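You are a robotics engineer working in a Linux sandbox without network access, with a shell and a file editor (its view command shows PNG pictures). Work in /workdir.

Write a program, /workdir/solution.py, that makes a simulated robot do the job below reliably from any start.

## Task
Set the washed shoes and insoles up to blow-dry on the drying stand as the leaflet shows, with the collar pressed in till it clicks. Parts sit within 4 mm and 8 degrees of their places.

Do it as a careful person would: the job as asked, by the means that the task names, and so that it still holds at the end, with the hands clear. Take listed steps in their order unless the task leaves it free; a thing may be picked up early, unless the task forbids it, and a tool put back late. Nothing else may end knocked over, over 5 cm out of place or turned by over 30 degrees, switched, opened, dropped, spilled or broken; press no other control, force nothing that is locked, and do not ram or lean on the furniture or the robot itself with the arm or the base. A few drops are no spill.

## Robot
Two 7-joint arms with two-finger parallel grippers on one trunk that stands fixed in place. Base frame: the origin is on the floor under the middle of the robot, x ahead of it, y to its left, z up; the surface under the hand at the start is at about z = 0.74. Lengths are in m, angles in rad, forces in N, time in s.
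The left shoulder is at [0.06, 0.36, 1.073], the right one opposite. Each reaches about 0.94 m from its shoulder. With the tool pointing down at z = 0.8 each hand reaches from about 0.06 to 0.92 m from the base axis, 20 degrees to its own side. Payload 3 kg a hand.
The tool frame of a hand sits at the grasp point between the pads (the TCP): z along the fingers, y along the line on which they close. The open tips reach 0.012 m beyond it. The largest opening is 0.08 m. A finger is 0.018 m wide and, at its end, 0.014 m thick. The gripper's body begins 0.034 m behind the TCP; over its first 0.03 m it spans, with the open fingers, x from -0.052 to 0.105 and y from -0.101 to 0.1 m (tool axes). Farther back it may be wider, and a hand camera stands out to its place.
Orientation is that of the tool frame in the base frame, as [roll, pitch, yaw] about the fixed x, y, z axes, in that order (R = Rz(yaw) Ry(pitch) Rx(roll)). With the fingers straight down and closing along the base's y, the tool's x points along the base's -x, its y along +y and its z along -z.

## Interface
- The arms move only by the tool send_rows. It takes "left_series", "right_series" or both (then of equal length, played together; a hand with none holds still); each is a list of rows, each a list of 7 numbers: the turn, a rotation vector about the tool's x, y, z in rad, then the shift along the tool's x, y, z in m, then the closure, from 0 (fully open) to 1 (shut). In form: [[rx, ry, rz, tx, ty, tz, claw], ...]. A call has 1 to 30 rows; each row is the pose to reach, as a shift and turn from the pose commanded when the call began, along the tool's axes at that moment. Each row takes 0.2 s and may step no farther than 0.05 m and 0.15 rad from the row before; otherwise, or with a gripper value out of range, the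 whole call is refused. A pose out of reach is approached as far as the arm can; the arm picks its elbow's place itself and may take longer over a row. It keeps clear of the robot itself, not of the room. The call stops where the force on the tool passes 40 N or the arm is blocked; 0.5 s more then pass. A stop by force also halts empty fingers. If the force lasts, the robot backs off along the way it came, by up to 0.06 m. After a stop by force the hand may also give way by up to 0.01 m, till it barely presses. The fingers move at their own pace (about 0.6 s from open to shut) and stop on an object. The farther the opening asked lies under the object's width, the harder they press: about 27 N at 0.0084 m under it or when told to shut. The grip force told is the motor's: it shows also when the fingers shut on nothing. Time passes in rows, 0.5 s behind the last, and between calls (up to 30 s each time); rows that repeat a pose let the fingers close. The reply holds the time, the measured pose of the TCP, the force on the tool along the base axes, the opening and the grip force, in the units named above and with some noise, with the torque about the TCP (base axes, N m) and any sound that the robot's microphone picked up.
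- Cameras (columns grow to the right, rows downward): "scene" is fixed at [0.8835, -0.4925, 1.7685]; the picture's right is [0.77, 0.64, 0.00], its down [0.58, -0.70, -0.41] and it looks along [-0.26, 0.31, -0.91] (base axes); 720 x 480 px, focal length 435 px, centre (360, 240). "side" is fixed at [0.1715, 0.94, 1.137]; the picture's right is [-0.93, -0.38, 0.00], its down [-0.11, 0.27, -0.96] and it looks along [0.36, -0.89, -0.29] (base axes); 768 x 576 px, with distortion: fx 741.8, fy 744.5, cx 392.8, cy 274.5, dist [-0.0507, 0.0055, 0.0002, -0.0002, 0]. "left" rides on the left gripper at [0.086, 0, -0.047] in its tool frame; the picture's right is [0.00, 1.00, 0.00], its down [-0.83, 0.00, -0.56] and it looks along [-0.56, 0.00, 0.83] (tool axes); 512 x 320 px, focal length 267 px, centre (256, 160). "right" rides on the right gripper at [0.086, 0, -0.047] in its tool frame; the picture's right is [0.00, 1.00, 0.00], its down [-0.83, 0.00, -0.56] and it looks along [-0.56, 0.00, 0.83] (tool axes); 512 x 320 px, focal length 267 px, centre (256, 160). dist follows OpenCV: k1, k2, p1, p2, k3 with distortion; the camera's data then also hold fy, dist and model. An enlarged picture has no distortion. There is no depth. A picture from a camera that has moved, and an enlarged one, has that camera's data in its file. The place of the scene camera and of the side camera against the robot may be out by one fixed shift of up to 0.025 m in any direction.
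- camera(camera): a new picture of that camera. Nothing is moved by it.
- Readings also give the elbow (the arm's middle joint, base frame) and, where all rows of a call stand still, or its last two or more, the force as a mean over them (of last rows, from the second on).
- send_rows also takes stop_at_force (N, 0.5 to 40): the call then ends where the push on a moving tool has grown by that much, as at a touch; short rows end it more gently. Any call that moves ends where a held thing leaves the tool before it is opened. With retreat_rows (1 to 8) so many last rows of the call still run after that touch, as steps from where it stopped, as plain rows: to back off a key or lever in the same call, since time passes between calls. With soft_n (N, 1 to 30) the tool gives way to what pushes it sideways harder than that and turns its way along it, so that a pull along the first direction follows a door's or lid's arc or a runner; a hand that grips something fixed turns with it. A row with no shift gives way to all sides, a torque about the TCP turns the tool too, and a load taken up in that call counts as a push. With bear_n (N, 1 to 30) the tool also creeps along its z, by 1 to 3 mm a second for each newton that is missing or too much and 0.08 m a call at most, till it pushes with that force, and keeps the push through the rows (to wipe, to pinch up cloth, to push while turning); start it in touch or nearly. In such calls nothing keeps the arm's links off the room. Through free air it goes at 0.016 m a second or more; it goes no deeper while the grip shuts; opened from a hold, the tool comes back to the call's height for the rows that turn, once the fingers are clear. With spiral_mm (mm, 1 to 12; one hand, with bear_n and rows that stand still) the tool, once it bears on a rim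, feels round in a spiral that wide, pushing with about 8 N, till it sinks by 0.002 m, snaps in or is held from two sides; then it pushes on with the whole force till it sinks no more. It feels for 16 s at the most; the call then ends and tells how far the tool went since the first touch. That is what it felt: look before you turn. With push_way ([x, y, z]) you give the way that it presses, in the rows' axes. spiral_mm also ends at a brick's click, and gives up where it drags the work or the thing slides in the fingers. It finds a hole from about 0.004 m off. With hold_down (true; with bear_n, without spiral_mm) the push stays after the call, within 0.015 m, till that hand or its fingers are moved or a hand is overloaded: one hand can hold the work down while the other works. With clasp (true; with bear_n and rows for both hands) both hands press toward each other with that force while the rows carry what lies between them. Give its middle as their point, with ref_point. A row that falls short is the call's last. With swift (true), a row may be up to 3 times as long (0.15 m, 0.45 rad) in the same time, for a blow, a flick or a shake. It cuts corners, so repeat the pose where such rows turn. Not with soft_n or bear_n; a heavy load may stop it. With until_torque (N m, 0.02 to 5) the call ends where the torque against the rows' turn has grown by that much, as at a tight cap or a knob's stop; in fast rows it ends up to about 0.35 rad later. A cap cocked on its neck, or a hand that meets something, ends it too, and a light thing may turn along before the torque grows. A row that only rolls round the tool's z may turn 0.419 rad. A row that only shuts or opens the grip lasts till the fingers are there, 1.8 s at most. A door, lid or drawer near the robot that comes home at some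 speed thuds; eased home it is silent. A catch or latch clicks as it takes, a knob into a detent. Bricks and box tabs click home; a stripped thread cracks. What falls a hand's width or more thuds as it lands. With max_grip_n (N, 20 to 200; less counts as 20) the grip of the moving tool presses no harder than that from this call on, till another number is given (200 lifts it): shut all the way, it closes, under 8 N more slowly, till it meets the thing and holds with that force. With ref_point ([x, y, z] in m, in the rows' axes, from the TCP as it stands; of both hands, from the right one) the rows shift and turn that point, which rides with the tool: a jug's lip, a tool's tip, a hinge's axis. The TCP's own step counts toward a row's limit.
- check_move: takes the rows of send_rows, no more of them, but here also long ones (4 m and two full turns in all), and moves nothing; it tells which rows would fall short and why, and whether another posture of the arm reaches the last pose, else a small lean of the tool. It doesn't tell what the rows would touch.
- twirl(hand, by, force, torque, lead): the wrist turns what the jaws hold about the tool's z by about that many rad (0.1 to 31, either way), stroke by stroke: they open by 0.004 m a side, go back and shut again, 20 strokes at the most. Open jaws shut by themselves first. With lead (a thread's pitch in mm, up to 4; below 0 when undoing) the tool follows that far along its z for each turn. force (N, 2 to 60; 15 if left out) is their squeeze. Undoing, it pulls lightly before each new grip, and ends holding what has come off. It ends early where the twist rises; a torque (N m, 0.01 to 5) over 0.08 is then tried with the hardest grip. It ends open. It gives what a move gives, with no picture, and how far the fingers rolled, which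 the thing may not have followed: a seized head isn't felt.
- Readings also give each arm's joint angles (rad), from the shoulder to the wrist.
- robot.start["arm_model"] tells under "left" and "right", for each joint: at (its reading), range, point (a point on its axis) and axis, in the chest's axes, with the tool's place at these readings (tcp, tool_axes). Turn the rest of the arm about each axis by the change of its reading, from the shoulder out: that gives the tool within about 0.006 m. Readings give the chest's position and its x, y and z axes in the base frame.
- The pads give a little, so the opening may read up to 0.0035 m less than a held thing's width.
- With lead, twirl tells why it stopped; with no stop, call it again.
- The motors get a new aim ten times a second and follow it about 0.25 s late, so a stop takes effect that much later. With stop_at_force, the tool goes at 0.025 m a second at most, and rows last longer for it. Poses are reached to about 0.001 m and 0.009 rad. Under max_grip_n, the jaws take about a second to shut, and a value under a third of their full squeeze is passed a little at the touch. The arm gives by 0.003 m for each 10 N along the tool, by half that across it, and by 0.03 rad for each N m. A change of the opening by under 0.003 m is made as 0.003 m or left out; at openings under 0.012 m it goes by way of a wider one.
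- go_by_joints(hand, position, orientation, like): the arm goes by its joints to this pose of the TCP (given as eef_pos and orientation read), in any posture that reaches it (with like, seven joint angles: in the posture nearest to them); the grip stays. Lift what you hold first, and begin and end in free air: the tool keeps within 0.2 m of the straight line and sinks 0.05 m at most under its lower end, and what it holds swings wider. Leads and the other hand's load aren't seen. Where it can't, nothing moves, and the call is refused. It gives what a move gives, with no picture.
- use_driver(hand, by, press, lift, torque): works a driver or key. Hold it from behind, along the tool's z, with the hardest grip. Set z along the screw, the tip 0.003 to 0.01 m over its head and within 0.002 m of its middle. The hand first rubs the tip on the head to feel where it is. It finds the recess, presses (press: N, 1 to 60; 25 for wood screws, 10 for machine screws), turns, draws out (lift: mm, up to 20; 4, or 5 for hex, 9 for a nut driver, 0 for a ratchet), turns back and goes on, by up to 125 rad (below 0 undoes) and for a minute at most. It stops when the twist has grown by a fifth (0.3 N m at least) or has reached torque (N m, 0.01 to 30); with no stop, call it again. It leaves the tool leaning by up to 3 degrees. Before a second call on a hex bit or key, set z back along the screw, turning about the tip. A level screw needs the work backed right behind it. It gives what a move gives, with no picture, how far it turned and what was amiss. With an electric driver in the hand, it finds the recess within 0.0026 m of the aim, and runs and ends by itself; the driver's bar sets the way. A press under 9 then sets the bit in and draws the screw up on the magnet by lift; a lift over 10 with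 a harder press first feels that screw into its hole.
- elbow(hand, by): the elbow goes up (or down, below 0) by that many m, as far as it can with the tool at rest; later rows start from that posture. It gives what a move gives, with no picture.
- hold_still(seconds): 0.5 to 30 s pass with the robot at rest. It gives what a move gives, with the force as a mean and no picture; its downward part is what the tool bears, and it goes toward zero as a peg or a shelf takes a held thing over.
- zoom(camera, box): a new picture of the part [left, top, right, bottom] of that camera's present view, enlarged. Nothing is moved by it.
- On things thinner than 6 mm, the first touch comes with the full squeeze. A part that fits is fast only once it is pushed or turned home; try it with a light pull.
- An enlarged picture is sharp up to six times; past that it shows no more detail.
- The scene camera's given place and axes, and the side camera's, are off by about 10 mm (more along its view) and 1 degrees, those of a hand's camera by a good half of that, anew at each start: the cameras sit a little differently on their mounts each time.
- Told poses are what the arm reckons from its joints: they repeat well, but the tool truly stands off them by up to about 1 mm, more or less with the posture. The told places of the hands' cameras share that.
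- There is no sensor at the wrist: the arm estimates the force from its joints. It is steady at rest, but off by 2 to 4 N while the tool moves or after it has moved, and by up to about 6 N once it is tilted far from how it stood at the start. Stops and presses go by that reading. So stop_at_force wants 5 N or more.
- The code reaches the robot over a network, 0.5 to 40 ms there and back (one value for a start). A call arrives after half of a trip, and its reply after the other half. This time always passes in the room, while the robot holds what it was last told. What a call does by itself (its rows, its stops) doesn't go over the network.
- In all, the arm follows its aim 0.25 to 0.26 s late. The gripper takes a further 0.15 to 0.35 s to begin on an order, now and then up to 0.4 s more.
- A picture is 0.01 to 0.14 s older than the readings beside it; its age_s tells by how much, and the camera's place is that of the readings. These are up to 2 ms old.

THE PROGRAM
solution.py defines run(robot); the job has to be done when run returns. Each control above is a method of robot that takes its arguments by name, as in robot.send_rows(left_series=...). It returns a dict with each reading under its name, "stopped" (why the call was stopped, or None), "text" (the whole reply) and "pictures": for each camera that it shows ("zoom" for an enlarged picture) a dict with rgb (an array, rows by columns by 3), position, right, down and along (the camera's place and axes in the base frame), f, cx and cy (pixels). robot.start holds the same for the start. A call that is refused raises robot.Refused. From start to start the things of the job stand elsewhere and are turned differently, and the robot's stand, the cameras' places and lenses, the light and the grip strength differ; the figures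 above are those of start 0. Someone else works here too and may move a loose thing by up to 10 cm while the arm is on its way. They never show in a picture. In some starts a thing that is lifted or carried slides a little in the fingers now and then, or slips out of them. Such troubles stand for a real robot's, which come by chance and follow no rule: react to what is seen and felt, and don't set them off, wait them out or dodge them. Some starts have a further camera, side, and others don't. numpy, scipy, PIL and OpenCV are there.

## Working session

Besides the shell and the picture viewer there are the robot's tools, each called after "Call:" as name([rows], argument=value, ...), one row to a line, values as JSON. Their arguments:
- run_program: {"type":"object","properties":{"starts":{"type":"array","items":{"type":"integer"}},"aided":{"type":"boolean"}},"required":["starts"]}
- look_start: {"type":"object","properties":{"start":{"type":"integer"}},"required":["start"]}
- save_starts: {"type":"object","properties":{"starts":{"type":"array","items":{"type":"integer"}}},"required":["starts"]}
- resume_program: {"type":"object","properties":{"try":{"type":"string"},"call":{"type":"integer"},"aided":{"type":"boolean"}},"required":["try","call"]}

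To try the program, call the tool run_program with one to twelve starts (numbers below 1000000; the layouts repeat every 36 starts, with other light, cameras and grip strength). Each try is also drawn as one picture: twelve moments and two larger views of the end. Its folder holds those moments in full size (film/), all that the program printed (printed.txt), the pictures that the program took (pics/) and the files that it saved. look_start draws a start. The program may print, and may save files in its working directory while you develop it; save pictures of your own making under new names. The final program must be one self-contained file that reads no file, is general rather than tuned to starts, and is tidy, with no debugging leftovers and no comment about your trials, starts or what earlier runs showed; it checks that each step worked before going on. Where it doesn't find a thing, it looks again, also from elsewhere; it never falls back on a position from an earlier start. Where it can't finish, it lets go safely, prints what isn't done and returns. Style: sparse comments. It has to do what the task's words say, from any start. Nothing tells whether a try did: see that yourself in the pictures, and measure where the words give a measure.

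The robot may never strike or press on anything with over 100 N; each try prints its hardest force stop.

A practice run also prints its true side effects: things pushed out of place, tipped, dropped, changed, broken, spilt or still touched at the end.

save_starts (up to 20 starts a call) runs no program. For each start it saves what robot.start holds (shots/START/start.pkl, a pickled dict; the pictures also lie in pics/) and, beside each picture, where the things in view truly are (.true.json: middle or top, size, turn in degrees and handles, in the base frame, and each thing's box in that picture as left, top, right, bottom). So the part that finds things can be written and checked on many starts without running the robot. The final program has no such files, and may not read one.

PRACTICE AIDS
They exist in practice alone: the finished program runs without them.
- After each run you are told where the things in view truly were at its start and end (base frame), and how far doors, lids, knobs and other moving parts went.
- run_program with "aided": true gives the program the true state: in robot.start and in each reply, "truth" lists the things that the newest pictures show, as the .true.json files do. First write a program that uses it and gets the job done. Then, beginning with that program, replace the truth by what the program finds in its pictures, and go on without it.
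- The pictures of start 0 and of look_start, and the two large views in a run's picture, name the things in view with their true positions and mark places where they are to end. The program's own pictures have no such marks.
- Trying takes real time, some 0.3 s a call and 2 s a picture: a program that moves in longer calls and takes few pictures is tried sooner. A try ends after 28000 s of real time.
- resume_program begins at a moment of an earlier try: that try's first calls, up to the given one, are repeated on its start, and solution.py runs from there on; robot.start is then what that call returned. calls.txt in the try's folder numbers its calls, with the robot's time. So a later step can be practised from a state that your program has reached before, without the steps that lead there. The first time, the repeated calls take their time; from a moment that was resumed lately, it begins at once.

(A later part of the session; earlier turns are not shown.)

Call:
run_program(starts=[369,378,379,380,381,382,383,384,385,386,387,388])

```text
start 369: the program ran to its end; ended at 1011 s after 702 calls; force stops 0; side effects: none; picture: runs/104_start369/film.png
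truly, at the start (base frame, m): drying stand middle [0.623, 0.01, 0.761], turned -90.0 degrees; washed green shoe middle [0.513, 0.317, 0.774], turned -99.0 degrees; washed insole middle [0.72, 0.304, 0.782], turned -90.0 degrees; pipe joiner middle [0.744, -0.432, 0.771], turned 26.0 degrees; air spout middle [0.644, -0.254, 0.768], turned 92.0 degrees; washed green shoe middle [0.854, 0.365, 0.774], turned 97.0 degrees; washed insole middle [0.76, 0.303, 0.782], turned -90.0 degrees; pipe joiner middle [0.466, 0.051, 0.771], turned -46.0 degrees; air spout middle [0.434, -0.227, 0.768], turned -82.0 degrees; scent cartridge middle [0.59, -0.424, 0.751], turned 175.0 degrees; travel hair dryer middle [0.733, -0.319, 0.783], turned 127.0 degrees; dryer collar middle [0.518, -0.322, 0.76], turned 58.0 degrees; wooden insole holder middle [0.742, 0.304, 0.76], turned -90.0 degrees; wooden dryer holder middle [0.747, -0.249, 0.758], turned -90.0 degrees; leaflet middle [0.916, 0.015, 0.873], turned -87.0 degrees
truly, at the end (base frame, m): drying stand middle [0.623, 0.01, 0.761], turned -90.0 degrees; washed green shoe middle [0.667, 0.07, 0.786], turned -89.0 degrees; washed insole middle [0.52, 0.07, 0.784], turned -90.0 degrees; pipe joiner middle [0.667, -0.057, 0.789], turned 67.0 degrees; air spout middle [0.579, -0.018, 0.822], turned -89.0 degrees; washed green shoe middle [0.579, 0.071, 0.786], turned -90.0 degrees; washed insole middle [0.727, 0.072, 0.784], turned -90.0 degrees; pipe joiner middle [0.579, -0.057, 0.789], turned -88.0 degrees; air spout middle [0.668, -0.018, 0.822], turned -90.0 degrees; scent cartridge middle [0.622, -0.123, 0.769], turned -90.0 degrees; travel hair dryer middle [0.624, -0.167, 0.855], turned -89.0 degrees; dryer collar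 middle [0.623, -0.122, 0.794], turned 84.0 degrees
All parts are in place.

start 378: the program ran to its end; ended at 1000 s after 741 calls; force stops 0; side effects: none; picture: runs/104_start378/film.png
truly, at the start (base frame, m): drying stand middle [0.596, -0.043, 0.761], turned -91.0 degrees; washed green shoe middle [0.461, 0.257, 0.774], turned -72.0 degrees; washed insole middle [0.716, 0.265, 0.782], turned -90.0 degrees; pipe joiner middle [0.73, -0.448, 0.771], turned 3.0 degrees; air spout middle [0.543, -0.396, 0.768], turned 174.0 degrees; washed green shoe middle [0.604, 0.24, 0.774], turned -85.0 degrees; washed insole middle [0.756, 0.265, 0.782], turned -90.0 degrees; pipe joiner middle [0.42, 0.036, 0.771], turned -117.0 degrees; air spout middle [0.681, -0.535, 0.768], turned 155.0 degrees; scent cartridge middle [0.342, -0.158, 0.751], turned 88.0 degrees; travel hair dryer middle [0.907, -0.336, 0.761], turned 47.0 degrees; dryer collar middle [0.416, -0.42, 0.76], turned 88.0 degrees; wooden dryer holder middle [0.755, -0.342, 0.758], turned -71.0 degrees; wooden insole holder middle [0.738, 0.265, 0.76], turned -90.0 degrees
truly, at the end (base frame, m): drying stand middle [0.596, -0.043, 0.761], turned -91.0 degrees; washed green shoe middle [0.64, 0.016, 0.786], turned -92.0 degrees; washed insole middle [0.493, 0.021, 0.784], turned -91.0 degrees; pipe joiner middle [0.55, -0.109, 0.789], turned 44.0 degrees; air spout middle [0.64, -0.072, 0.822], turned -93.0 degrees; washed green shoe middle [0.554, 0.018, 0.786], turned -91.0 degrees; washed insole middle [0.701, 0.016, 0.784], turned -91.0 degrees; pipe joiner middle [0.638, -0.111, 0.789], turned -140.0 degrees; air spout middle [0.551, -0.07, 0.822], turned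 -91.0 degrees; scent cartridge middle [0.593, -0.174, 0.769], turned 89.0 degrees; travel hair dryer middle [0.591, -0.219, 0.855], turned -92.0 degrees; dryer collar middle [0.593, -0.175, 0.794], turned 105.0 degrees
All parts are in place.

start 379: the program ran to its end; ended at 1029 s after 718 calls; force stops 0; side effects: none; picture: runs/104_start379/film.png
truly, at the start (base frame, m): drying stand middle [0.647, -0.053, 0.761], turned -17.0 degrees; washed green shoe middle [0.517, 0.231, 0.774], turned 86.0 degrees; washed insole middle [0.898, 0.275, 0.782], turned -104.0 degrees; pipe joiner middle [0.836, -0.41, 0.771], turned -75.0 degrees; air spout middle [0.485, -0.288, 0.768], turned 146.0 degrees; washed green shoe middle [0.667, 0.303, 0.774], turned -51.0 degrees; washed insole middle [0.937, 0.266, 0.782], turned -104.0 degrees; pipe joiner middle [0.641, -0.545, 0.771], turned 81.0 degrees; air spout middle [0.529, -0.422, 0.768], turned 40.0 degrees; scent cartridge middle [0.621, -0.434, 0.751], turned -83.0 degrees; travel hair dryer middle [0.685, -0.313, 0.762], turned 122.0 degrees; dryer collar middle [0.703, -0.445, 0.76], turned -104.0 degrees
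truly, at the end (base frame, m): drying stand middle [0.647, -0.053, 0.761], turned -17.0 degrees; washed green shoe middle [0.577, -0.076, 0.786], turned -17.0 degrees; washed insole middle [0.621, 0.064, 0.784], turned -17.0 degrees; pipe joiner middle [0.699, -0.115, 0.789], turned -88.0 degrees; air spout middle [0.661, -0.103, 0.823], turned -18.0 degrees; washed green shoe middle [0.604, 0.007, 0.786], turned -17.0 degrees; washed insole middle [0.559, -0.134, 0.784], turned -17.0 degrees; pipe joiner middle [0.725, -0.031, 0.789], turned 84.0 degrees; air spout middle [0.687, -0.02, 0.822], turned -17.0 degrees; scent cartridge middle [0.774, -0.092, 0.769], turned -17.0 degrees; travel hair dryer middle [0.816, -0.106, 0.855], turned -17.0 degrees; dryer collar middle [0.773, -0.092, 0.794], turned -98.0 degrees
All parts are in place.

start 380: the program ran to its end; ended at 1082 s after 783 calls; force stops 0; side effects: none; picture: runs/104_start380/film.png
truly, at the start (base frame, m): drying stand middle [0.66, 0.073, 0.761], turned -87.0 degrees; washed green shoe middle [0.426, 0.48, 0.774], turned 4.0 degrees; washed insole middle [0.786, 0.38, 0.782], turned -100.0 degrees; pipe joiner middle [0.447, 0.014, 0.771], turned -19.0 degrees; air spout middle [0.531, -0.283, 0.768], turned -101.0 degrees; washed green shoe middle [0.612, 0.411, 0.774], turned -85.0 degrees; washed insole middle [0.825, 0.374, 0.782], turned -100.0 degrees; pipe joiner middle [0.413, -0.102, 0.771], turned -149.0 degrees; air spout middle [0.593, -0.184, 0.768], turned -100.0 degrees; scent cartridge middle [0.481, -0.108, 0.751], turned -2.0 degrees; travel hair dryer middle [0.722, -0.22, 0.817], turned -91.0 degrees; dryer collar middle [0.637, -0.435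, 0.76], turned -70.0 degrees; wooden dryer holder middle [0.723, -0.175, 0.758], turned -91.0 degrees; leaflet middle [0.91, -0.036, 0.873], turned -89.0 degrees; wooden insole holder middle [0.807, 0.377, 0.76], turned -100.0 degrees
truly, at the end (base frame, m): drying stand middle [0.66, 0.073, 0.761], turned -87.0 degrees; washed green shoe middle [0.7, 0.134, 0.786], turned -87.0 degrees; washed insole middle [0.553, 0.126, 0.784], turned -87.0 degrees; pipe joiner middle [0.62, 0.003, 0.789], turned -98.0 degrees; air spout middle [0.618, 0.043, 0.822], turned -87.0 degrees; washed green shoe middle [0.613, 0.131, 0.786], turned -87.0 degrees; washed insole middle [0.757, 0.138, 0.784], turned -87.0 degrees; pipe joiner middle [0.707, 0.008, 0.789], turned -121.0 degrees; air spout middle [0.704, 0.047, 0.822], turned -86.0 degrees; scent cartridge middle [0.667, -0.058, 0.769], turned 93.0 degrees; travel hair dryer middle [0.669, -0.104, 0.855], turned -87.0 degrees; dryer collar middle [0.667, -0.059, 0.794], turned -23.0 degrees
All parts are in place.

start 381: the program ran to its end; ended at 740 s after 589 calls; force stops 0; side effects: none; picture: runs/104_start381/film.png
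truly, at the start (base frame, m): drying stand middle [0.618, 0.058, 0.761], turned -93.0 degrees; washed green shoe middle [0.371, 0.267, 0.774], turned -152.0 degrees; washed insole middle [0.724, 0.357, 0.782], turned -87.0 degrees; pipe joiner middle [0.413, -0.21, 0.771], turned 35.0 degrees; air spout middle [0.556, -0.29, 0.768], turned 4.0 degrees; washed green shoe middle [0.601, 0.368, 0.774], turned -58.0 degrees; washed insole middle [0.764, 0.359, 0.782], turned -87.0 degrees; pipe joiner middle [0.313, -0.193, 0.771], turned 46.0 degrees; air spout middle [0.517, -0.199, 0.768], turned -98.0 degrees; scent cartridge middle [0.39, 0.025, 0.751], turned 5.0 degrees; travel hair dryer middle [0.719, -0.39, 0.761], turned -67.0 degrees; dryer collar middle [0.48, -0.414, 0.76], turned -128.0 degrees; wooden dryer holder middle [0.738, -0.19, 0.758], turned -90.0 degrees; wooden insole holder middle [0.745, 0.358, 0.76], turned -87.0 degrees
truly, at the end (base frame, m): drying stand middle [0.618, 0.058, 0.761], turned -93.0 degrees; washed green shoe middle [0.577, 0.119, 0.786], turned -93.0 degrees; washed insole middle [0.517, 0.122, 0.784], turned -93.0 degrees; pipe joiner middle [0.659, -0.011, 0.789], turned 40.0 degrees; air spout middle [0.571, 0.032, 0.822], turned -91.0 degrees; washed green shoe middle [0.665, 0.116, 0.786], turned -92.0 degrees; washed insole middle [0.724, 0.114, 0.784], turned -93.0 degrees; pipe joiner middle [0.571, -0.007, 0.789], turned 91.0 degrees; air spout middle [0.662, 0.028, 0.822], turned -95.0 degrees; scent cartridge middle [0.612, -0.073, 0.769], turned -93.0 degrees; travel hair dryer middle [0.609, -0.118, 0.855], turned -93.0 degrees; dryer collar middle [0.611, -0.073, 0.794], turned -96.0 degrees
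All parts are in place.

start 382: the program ran to its end; ended at 1065 s after 800 calls; force stops 0; side effects: none; picture: runs/104_start382/film.png
truly, at the start (base frame, m): drying stand middle [0.627, 0.02, 0.761], turned -90.0 degrees; washed green shoe middle [0.417, 0.279, 0.774], turned -109.0 degrees; washed insole middle [0.739, 0.336, 0.782], turned -95.0 degrees; pipe joiner middle [0.478, -0.269, 0.772], turned -118.0 degrees; air spout middle [0.779, -0.092, 0.768], turned -82.0 degrees; washed green shoe middle [0.639, 0.34, 0.774], turned -105.0 degrees; washed insole middle [0.779, 0.332, 0.782], turned -95.0 degrees; pipe joiner middle [0.582, -0.386, 0.771], turned 61.0 degrees; air spout middle [0.411, -0.096, 0.768], turned -78.0 degrees; scent cartridge middle [0.428, -0.193, 0.751], turned 80.0 degrees; travel hair dryer middle [0.462, -0.33, 0.761], turned -23.0 degrees; dryer collar middle [0.835, -0.271, 0.76], turned 100.0 degrees; wooden dryer holder middle [0.738, -0.24, 0.758], turned -90.0 degrees; wooden insole holder middle [0.76, 0.334, 0.76], turned -95.0 degrees; leaflet middle [0.922, 0.011, 0.873], turned -90.0 degrees
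truly, at the end (base frame, m): drying stand middle [0.627, 0.02, 0.761], turned -90.0 degrees; washed green shoe middle [0.672, 0.079, 0.786], turned -90.0 degrees; washed insole middle [0.524, 0.078, 0.784], turned -90.0 degrees; pipe joiner middle [0.584, -0.047, 0.789], turned -55.0 degrees; air spout middle [0.584, -0.007, 0.822], turned -90.0 degrees; washed green shoe middle [0.585, 0.08, 0.786], turned -90.0 degrees; washed insole middle [0.728, 0.081, 0.784], turned -90.0 degrees; pipe joiner middle [0.672, -0.047, 0.789], turned 101.0 degrees; air spout middle [0.672, -0.007, 0.822], turned -90.0 degrees; scent cartridge middle [0.627, -0.111, 0.769], turned 90.0 degrees; travel hair dryer middle [0.628, -0.156, 0.855], turned -89.0 degrees; dryer collar middle [0.627, -0.112, 0.794], turned 86.0 degrees
All parts are in place.

start 383: the program ran to its end; ended at 1010 s after 818 calls; force stops 0; side effects: none; picture: runs/104_start383/film.png
truly, at the start (base frame, m): drying stand middle [0.62, 0.124, 0.761], turned -89.0 degrees; washed green shoe middle [0.326, 0.188, 0.774], turned -111.0 degrees; washed insole middle [0.708, 0.431, 0.782], turned -100.0 degrees; pipe joiner middle [0.787, 0.072, 0.771], turned 145.0 degrees; air spout middle [0.539, -0.355, 0.768], turned 179.0 degrees; washed green shoe middle [0.552, 0.443, 0.774], turned -77.0 degrees; washed insole middle [0.748, 0.424, 0.782], turned -100.0 degrees; pipe joiner middle [0.437, 0.106, 0.771], turned -168.0 degrees; air spout middle [0.485, -0.262, 0.768], turned -128.0 degrees; scent cartridge middle [0.523, -0.124, 0.751], turned -5.0 degrees; travel hair dryer middle [0.803, -0.261, 0.761], turned -100.0 degrees; dryer collar middle [0.652, -0.271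, 0.76], turned -70.0 degrees; wooden dryer holder middle [0.734, -0.13, 0.758], turned -85.0 degrees; wooden insole holder middle [0.73, 0.428, 0.76], turned -100.0 degrees
truly, at the end (base frame, m): drying stand middle [0.62, 0.124, 0.761], turned -89.0 degrees; washed green shoe middle [0.575, 0.181, 0.786], turned -89.0 degrees; washed insole middle [0.515, 0.18, 0.784], turned -89.0 degrees; pipe joiner middle [0.578, 0.056, 0.789], turned 102.0 degrees; air spout middle [0.577, 0.096, 0.822], turned -89.0 degrees; washed green shoe middle [0.663, 0.183, 0.786], turned -89.0 degrees; washed insole middle [0.723, 0.186, 0.784], turned -89.0 degrees; pipe joiner middle [0.665, 0.058, 0.789], turned -168.0 degrees; air spout middle [0.665, 0.097, 0.822], turned -89.0 degrees; scent cartridge middle [0.623, -0.008, 0.769], turned 91.0 degrees; travel hair dryer middle [0.623, -0.053, 0.855], turned -89.0 degrees; dryer collar middle [0.623, -0.008, 0.794], turned -50.0 degrees
All parts are in place.

start 384: the program ran to its end; ended at 928 s after 680 calls; force stops 0; side effects: none; picture: runs/104_start384/film.png
truly, at the start (base frame, m): drying stand middle [0.756, -0.04, 0.761], turned -85.0 degrees; washed green shoe middle [0.463, 0.337, 0.774], turned 47.0 degrees; washed insole middle [0.819, 0.299, 0.782], turned -94.0 degrees; pipe joiner middle [0.548, 0.062, 0.771], turned 63.0 degrees; air spout middle [0.502, -0.177, 0.768], turned 155.0 degrees; washed green shoe middle [0.654, 0.267, 0.774], turned -103.0 degrees; washed insole middle [0.859, 0.296, 0.782], turned -94.0 degrees; pipe joiner middle [0.846, -0.474, 0.771], turned -97.0 degrees; air spout middle [0.85, -0.394, 0.768], turned -165.0 degrees; scent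 cartridge middle [0.709, -0.332, 0.751], turned -50.0 degrees; travel hair dryer middle [0.668, -0.527, 0.761], turned -30.0 degrees; dryer collar middle [0.587, -0.348, 0.76], turned -135.0 degrees; wooden dryer holder middle [0.838, -0.29, 0.758], turned -90.0 degrees; wooden insole holder middle [0.84, 0.297, 0.76], turned -94.0 degrees
truly, at the end (base frame, m): drying stand middle [0.756, -0.04, 0.761], turned -85.0 degrees; washed green shoe middle [0.709, 0.016, 0.786], turned -86.0 degrees; washed insole middle [0.851, 0.029, 0.784], turned -85.0 degrees; pipe joiner middle [0.805, -0.103, 0.789], turned 48.0 degrees; air spout middle [0.715, -0.072, 0.822], turned -85.0 degrees; washed green shoe middle [0.794, 0.024, 0.786], turned -86.0 degrees; washed insole middle [0.647, 0.012, 0.784], turned -85.0 degrees; pipe joiner middle [0.718, -0.111, 0.789], turned -37.0 degrees; air spout middle [0.803, -0.064, 0.822], turned -86.0 degrees; scent cartridge middle [0.767, -0.171, 0.769], turned -86.0 degrees; travel hair dryer middle [0.771, -0.215, 0.855], turned -85.0 degrees; dryer collar middle [0.767, -0.171, 0.794], turned -106.0 degrees
All parts are in place.

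start 385: the program ran to its end; ended at 908 s after 651 calls; force stops 0; side effects: none; picture: runs/104_start385/film.png
truly, at the start (base frame, m): drying stand middle [0.73, -0.003, 0.761], turned -90.0 degrees; washed green shoe middle [0.476, 0.282, 0.774], turned 80.0 degrees; washed insole middle [0.825, 0.291, 0.782], turned -94.0 degrees; pipe joiner middle [0.672, -0.276, 0.771], turned -68.0 degrees; air spout middle [0.515, 0.014, 0.768], turned -72.0 degrees; washed green shoe middle [0.693, 0.325, 0.774], turned 87.0 degrees; washed insole middle [0.865, 0.288, 0.782], turned -94.0 degrees; pipe joiner middle [0.574, -0.102, 0.771], turned 74.0 degrees; air spout middle [0.58, -0.217, 0.768], turned 177.0 degrees; scent cartridge middle [0.557, -0.437, 0.751], turned -175.0 degrees; travel hair dryer middle [0.887, -0.355, 0.761], turned 57.0 degrees; dryer collar middle [0.733, -0.404, 0.76], turned -15.0 degrees
truly, at the end (base frame, m): drying stand middle [0.73, -0.003, 0.761], turned -90.0 degrees; washed green shoe middle [0.687, 0.056, 0.786], turned -90.0 degrees; washed insole middle [0.83, 0.058, 0.784], turned -90.0 degrees; pipe joiner middle [0.687, -0.07, 0.789], turned -56.0 degrees; air spout middle [0.775, -0.03, 0.822], turned -90.0 degrees; washed green shoe middle [0.773, 0.058, 0.786], turned -90.0 degrees; washed insole middle [0.626, 0.057, 0.784], turned -90.0 degrees; pipe joiner middle [0.775, -0.07, 0.789], turned 56.0 degrees; air spout middle [0.687, -0.031, 0.822], turned -90.0 degrees; scent cartridge middle [0.73, -0.136, 0.769], turned -90.0 degrees; travel hair dryer middle [0.731, -0.179, 0.855], turned -90.0 degrees; dryer collar middle [0.731, -0.135, 0.794], turned 26.0 degrees
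All parts are in place.

start 386: the program ran to its end; ended at 1045 s after 791 calls; force stops 0; side effects: none; picture: runs/104_start386/film.png
truly, at the start (base frame, m): drying stand middle [0.521, 0.123, 0.761], turned 168.0 degrees; washed green shoe middle [0.462, 0.416, 0.774], turned 171.0 degrees; washed insole middle [0.732, 0.389, 0.782], turned -88.0 degrees; pipe joiner middle [0.506, -0.175, 0.771], turned -105.0 degrees; air spout middle [0.634, -0.112, 0.768], turned -90.0 degrees; washed green shoe middle [0.632, 0.452, 0.774], turned -96.0 degrees; washed insole middle [0.772, 0.391, 0.782], turned -88.0 degrees; pipe joiner middle [0.574, -0.206, 0.771], turned 71.0 degrees; air spout middle [0.744, 0.007, 0.768], turned 87.0 degrees; scent cartridge middle [0.556, -0.094, 0.751], turned -178.0 degrees; travel hair dryer middle [0.898, -0.142, 0.761], turned 47.0 degrees; dryer collar middle [0.703, -0.293, 0.76], turned 29.0 degrees; wooden insole holder middle [0.754, 0.39, 0.76], turned -88.0 degrees; wooden dryer holder middle [0.723, -0.13, 0.758], turned -90.0 degrees; leaflet middle [0.915, 0.146, 0.873], turned -89.0 degrees
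truly, at the end (base frame, m): drying stand middle [0.521, 0.123, 0.761], turned 168.0 degrees; washed green shoe middle [0.571, 0.068, 0.786], turned 168.0 degrees; washed insole middle [0.56, 0.008, 0.784], turned 168.0 degrees; pipe joiner middle [0.447, 0.094, 0.789], turned -68.0 degrees; air spout middle [0.485, 0.086, 0.822], turned 169.0 degrees; washed green shoe middle [0.588, 0.153, 0.786], turned 168.0 degrees; washed insole middle [0.602, 0.212, 0.784], turned 168.0 degrees; pipe joiner middle [0.465, 0.18, 0.789], turned 90.0 degrees; air spout middle [0.504, 0.172, 0.822], turned 167.0 degrees; scent cartridge middle [0.391, 0.15, 0.769], turned 168.0 degrees; travel hair dryer middle [0.349, 0.159, 0.855], turned 169.0 degrees; dryer collar middle [0.392, 0.15, 0.794], turned 56.0 degrees
All parts are in place.

start 387: the program ran to its end; ended at 914 s after 749 calls; force stops 0; side effects: none; picture: runs/104_start387/film.png
truly, at the start (base frame, m): drying stand middle [0.673, 0.11, 0.761], turned -90.0 degrees; washed green shoe middle [0.407, 0.336, 0.774], turned 41.0 degrees; washed insole middle [0.766, 0.415, 0.782], turned -90.0 degrees; pipe joiner middle [0.889, -0.098, 0.771], turned 47.0 degrees; air spout middle [0.451, 0.029, 0.768], turned 29.0 degrees; washed green shoe middle [0.616, 0.426, 0.774], turned -99.0 degrees; washed insole middle [0.806, 0.415, 0.782], turned -90.0 degrees; pipe joiner middle [0.459, 0.125, 0.771], turned 4.0 degrees; air spout middle [0.644, -0.138, 0.768], turned 74.0 degrees; scent cartridge middle [0.627, -0.361, 0.751], turned -120.0 degrees; travel hair dryer middle [0.796, -0.366, 0.762], turned -58.0 degrees; dryer collar middle [0.489, -0.227, 0.76], turned -31.0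 degrees; wooden dryer holder middle [0.788, -0.14, 0.758], turned -90.0 degrees; wooden insole holder middle [0.788, 0.415, 0.76], turned -90.0 degrees; leaflet middle [0.966, 0.18, 0.873], turned -94.0 degrees
truly, at the end (base frame, m): drying stand middle [0.673, 0.11, 0.761], turned -90.0 degrees; washed green shoe middle [0.629, 0.17, 0.786], turned -89.0 degrees; washed insole middle [0.57, 0.168, 0.784], turned -90.0 degrees; pipe joiner middle [0.629, 0.043, 0.789], turned -54.0 degrees; air spout middle [0.718, 0.083, 0.822], turned -90.0 degrees; washed green shoe middle [0.717, 0.173, 0.786], turned -89.0 degrees; washed insole middle [0.777, 0.17, 0.784], turned -90.0 degrees; pipe joiner middle [0.717, 0.043, 0.789], turned -11.0 degrees; air spout middle [0.63, 0.082, 0.822], turned -91.0 degrees; scent cartridge middle [0.674, -0.022, 0.769], turned -90.0 degrees; travel hair dryer middle [0.674, -0.066, 0.855], turned -90.0 degrees; dryer collar middle [0.673, -0.022, 0.794], turned -17.0 degrees
All parts are in place.

start 388: the program ran to its end; ended at 1047 s after 844 calls; force stops 0; side effects: none; picture: runs/104_start388/film.png
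truly, at the start (base frame, m): drying stand middle [0.701, 0.172, 0.761], turned 179.0 degrees; washed green shoe middle [0.548, 0.407, 0.774], turned 6.0 degrees; washed insole middle [0.822, 0.413, 0.782], turned -92.0 degrees; pipe joiner middle [0.549, -0.154, 0.771], turned -29.0 degrees; air spout middle [0.702, -0.045, 0.768], turned -112.0 degrees; washed green shoe middle [0.74, 0.451, 0.774], turned -92.0 degrees; washed insole middle [0.862, 0.412, 0.782], turned -92.0 degrees; pipe joiner middle [0.798, -0.038, 0.771], turned 132.0 degrees; air spout middle [0.458, -0.027, 0.768], turned -88.0 degrees; scent cartridge middle [0.629, -0.195, 0.751], turned -48.0 degrees; travel hair dryer middle [0.848, -0.181, 0.817], turned -78.0 degrees; dryer collar middle [0.678, -0.319, 0.76], turned -166.0 degrees; wooden dryer holder middle [0.839, -0.137, 0.758], turned -78.0 degrees
truly, at the end (base frame, m): drying stand middle [0.701, 0.172, 0.761], turned 179.0 degrees; washed green shoe middle [0.763, 0.214, 0.786], turned 179.0 degrees; washed insole middle [0.763, 0.275, 0.784], turned 179.0 degrees; pipe joiner middle [0.634, 0.217, 0.789], turned -3.0 degrees; air spout middle [0.673, 0.128, 0.822], turned 178.0 degrees; washed green shoe middle [0.759, 0.127, 0.786], turned 179.0 degrees; washed insole middle [0.76, 0.067, 0.784], turned 179.0 degrees; pipe joiner middle [0.633, 0.13, 0.789], turned -170.0 degrees; air spout middle [0.673, 0.216, 0.822], turned 178.0 degrees; scent cartridge middle [0.569, 0.174, 0.769], turned -1.0 degrees; travel hair dryer middle [0.525, 0.176, 0.855], turned 179.0 degrees; dryer collar middle [0.569, 0.174, 0.794], turned 156.0 degrees
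All parts are in place.
```

```bash
cd /workdir && cat tmp/meas.py | head -60; ls runs/104_start378; cat runs/104_start378/printed.txt | head
```

```text
import numpy as np, sys
# stand x y yaw | shoes | insoles | joiners | spouts | collar | dryer   (x y yaw)
D = '''
366 788 129 -90|745 189 -90,831 188 -90|888 190 -90,684 190 -90|744 62,831 62|831 101 -90,744 101 -91|787 -3|786 -48 -91
367 753 18 -91|799 76 -91,710 80 -92|855 77 -91,650 82 -91|795 -50,708 -48|798 -10 -93,709 -9 -92|750 -114|749 -158 -91
368 554 130 -179|612 174 -179,614 87 -179|613 235 -179,618 28 -179|486 173,488 85|525 173 180,528 85 -180|422 127|378 126 -179
369 621 10 -90|665 69 -90,575 68 -90|517 68 -89,724 66 -89|666 -57,577 -57|578 -18 -90,665 -18 -89|622 -122|623 -166 -89
370 677 -17 15|609 9 15,632 -74 16|646 -133 15,591 68 15|753 -41,730 44|692 34 15,716 -51 14|804 19|847 30 15
371 551 76 -7|496 126 -6,486 40 -6|503 186 -7,479 -21 -7|613 24,623 111|574 28 -5,583 115 -6|682 61|726 56 -6
372 765 14 -85|718 69 -85,803 76 -86|861 82 -85,657 65 -85|728 -57,815 -50|812 -11 -86,725 -18 -85|777 -118|781 -162 -85
373 621 84 7|567 33 6,556 119 7|549 179 7,575 -27 7|693 48,682 135|654 42 8,643 130 7|752 99|796 105 8
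374 564 -86 -20|493 -107 -20,523 -24 -20|469 -162 -20,543 32 -20|611 -150,642 -68|574 -138 -18,604 -55 -20|687 -132|729 -147 -19
375 453 21 177|510 -25 177,515 62 178|511 -86 177,519 122 177|388 68,384 -21|424 -21 179,427 66 177|322 27|277 29 177
376 642 -113 175|699 -161 175,706 -74 174|711 -14 175,694 -218 175|579 -63,571 -151|618 -67 175,611 -155 174|511 -102|466 -98 176
377 609 18 -93|656 75 -94,569 80 -93|508 82 -93,716 72 -93|561 -46,649 -52|652 -13 -94,564 -7 -93|601 -113|599 -158 -93
'''
if len(sys.argv) > 1: D = open(sys.argv[1]).read()
S = [('sho', -60, 44), ('ins', -60.3, 102.4), ('joi', 68, 44), ('spo', 28, 44), ('col', 132, 0), ('dry', 176, 0)]
for l in D.strip().split('\n'):
    p = l.split('|'); n, x, y, a = map(float, p[0].split())
    c = np.array(p[5].split(), float) - (x, y); b = np.arctan2(c[1], c[0]); a0 = np.radians(a)
    b = a0 + np.clip((b - a0 + np.pi) % (2 * np.pi) - np.pi, -0.0087, 0.0087)
    R = np.array([[np.cos(b), np.sin(b)], [-np.sin(b), np.cos(b)]]); out = []
    for (k, sx, sy), g in zip(S, p[1:]):
        for t in g.split(','):
            v = np.array(t.split(), float); u = R @ (v[:2] - (x, y))
            out.append('%s %.1f' % (k, np.hypot(u[0] - sx, abs(u[1]) - sy)) + ('/%d' % ((v[2] - a + 180) % 360 - 180) if len(v) > 2 else ''))
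    print(int(n), ' '.join(out))
calls.txt
film
film.png
pics
printed.txt
solution.py
All parts are in place.
```

```bash
cd /workdir && cat > tmp/d104.txt <<'E'
369 623 10 -90|667 70 -89,579 71 -90|520 70 -90,727 72 -90|667 -57,579 -57|579 -18 -89,668 -18 -90|623 -122|624 -167 -89
378 596 -43 -91|640 16 -92,554 18 -91|493 21 -91,701 16 -91|550 -109,638 -111|640 -72 -93,551 -70 -91|593 -175|591 -219 -92
379 647 -53 -17|577 -76 -17,604 7 -17|621 64 -17,559 -134 -17|699 -115,725 -31|661 -103 -18,687 -20 -17|773 -92|816 -106 -17
380 660 73 -87|700 134 -87,613 131 -87|553 126 -87,757 138 -87|620 3,707 8|618 43 -87,704 47 -86|667 -59|669 -104 -87
381 618 58 -93|577 119 -93,665 116 -92|517 122 -93,724 114 -93|659 -11,571 -7|571 32 -91,662 28 -95|611 -73|609 -118 -93
382 627 20 -90|672 79 -90,585 80 -90|524 78 -90,728 81 -90|584 -47,672 -47|584 -7 -90,672 -7 -90|627 -112|628 -156 -89
383 620 124 -89|575 181 -89,663 183 -89|515 180 -89,723 186 -89|578 56,665 58|577 96 -89,665 97 -89|623 -8|623 -53 -89
384 756 -40 -85|709 16 -86,794 24 -86|851 29 -85,647 12 -85|805 -103,718 -111|715 -72 -85,803 -64 -86|767 -171|771 -215 -85
385 730 -3 -90|687 56 -90,773 58 -90|830 58 -90,626 57 -90|687 -70,775 -70|775 -30 -90,687 -31 -90|731 -135|731 -179 -90
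386 521 123 168|571 68 168,588 153 168|560 8 168,602 212 168|447 94,465 180|485 86 169,504 172 167|392 150|349 159 169
387 673 110 -90|629 170 -89,717 173 -89|570 168 -90,777 170 -90|629 43,717 43|718 83 -90,630 82 -91|673 -22|674 -66 -90
388 701 172 179|763 214 179,759 127 179|763 275 179,760 67 179|634 217,633 130|673 128 178,673 216 178|569 174|525 176 179
E
python3 tmp/meas.py tmp/d104.txt
```

```text
369 sho 0.0/1 sho 1.0/0 ins 0.7/0 ins 2.3/0 joi 1.0 joi 1.0 spo 0.0/1 spo 1.0/0 col 0.0 dry 1.4/1
378 sho 1.4/-1 sho 0.6/0 ins 2.4/0 ins 1.6/0 joi 1.1 joi 1.1 spo 0.6/-2 spo 0.4/0 col 0.0 dry 1.0/-1
379 sho 1.3/0 sho 1.3/0 ins 1.9/0 ins 1.0/0 joi 0.1 joi 0.1 spo 0.4/-1 spo 0.8/0 col 0.1 dry 1.3/0
380 sho 1.5/0 sho 0.4/0 ins 2.4/0 ins 2.2/0 joi 0.4 joi 0.8 spo 0.5/0 spo 1.5/1 col 0.2 dry 1.3/0
381 sho 1.3/0 sho 0.5/1 ins 2.6/0 ins 1.4/0 joi 1.4 joi 0.8 spo 1.6/2 spo 1.6/-2 col 0.8 dry 0.5/0
382 sho 1.4/0 sho 2.0/0 ins 2.4/0 ins 1.6/0 joi 1.4 joi 1.4 spo 1.4/0 spo 1.4/0 col 0.0 dry 1.0/1
383 sho 2.0/0 sho 2.0/0 ins 2.3/0 ins 2.1/0 joi 1.1 joi 1.1 spo 1.1/0 spo 0.4/0 col 0.0 dry 1.4/0
384 sho 1.9/-1 sho 1.0/-1 ins 2.0/0 ins 2.0/0 joi 1.2 joi 0.5 spo 0.7/0 spo 0.8/-1 col 0.5 dry 0.5/0
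385 sho 1.6/0 sho 0.9/0 ins 1.9/0 ins 1.2/0 joi 1.4 joi 0.8 spo 1.0/0 spo 0.9/0 col 0.0 dry 0.3/0
386 sho 0.5/0 sho 1.1/0 ins 2.6/0 ins 1.5/0 joi 1.6 joi 1.5 spo 0.5/1 spo 1.4/-1 col 0.2 dry 0.3/1
387 sho 0.0/1 sho 3.0/1 ins 2.4/0 ins 1.6/0 joi 1.0 joi 1.0 spo 1.4/0 spo 1.0/-1 col 0.0 dry 1.0/0
388 sho 1.7/0 sho 1.3/0 ins 1.5/0 ins 1.7/0 joi 0.3 joi 1.2 spo 0.8/-1 spo 0.8/-1 col 0.0 dry 1.3/0
```

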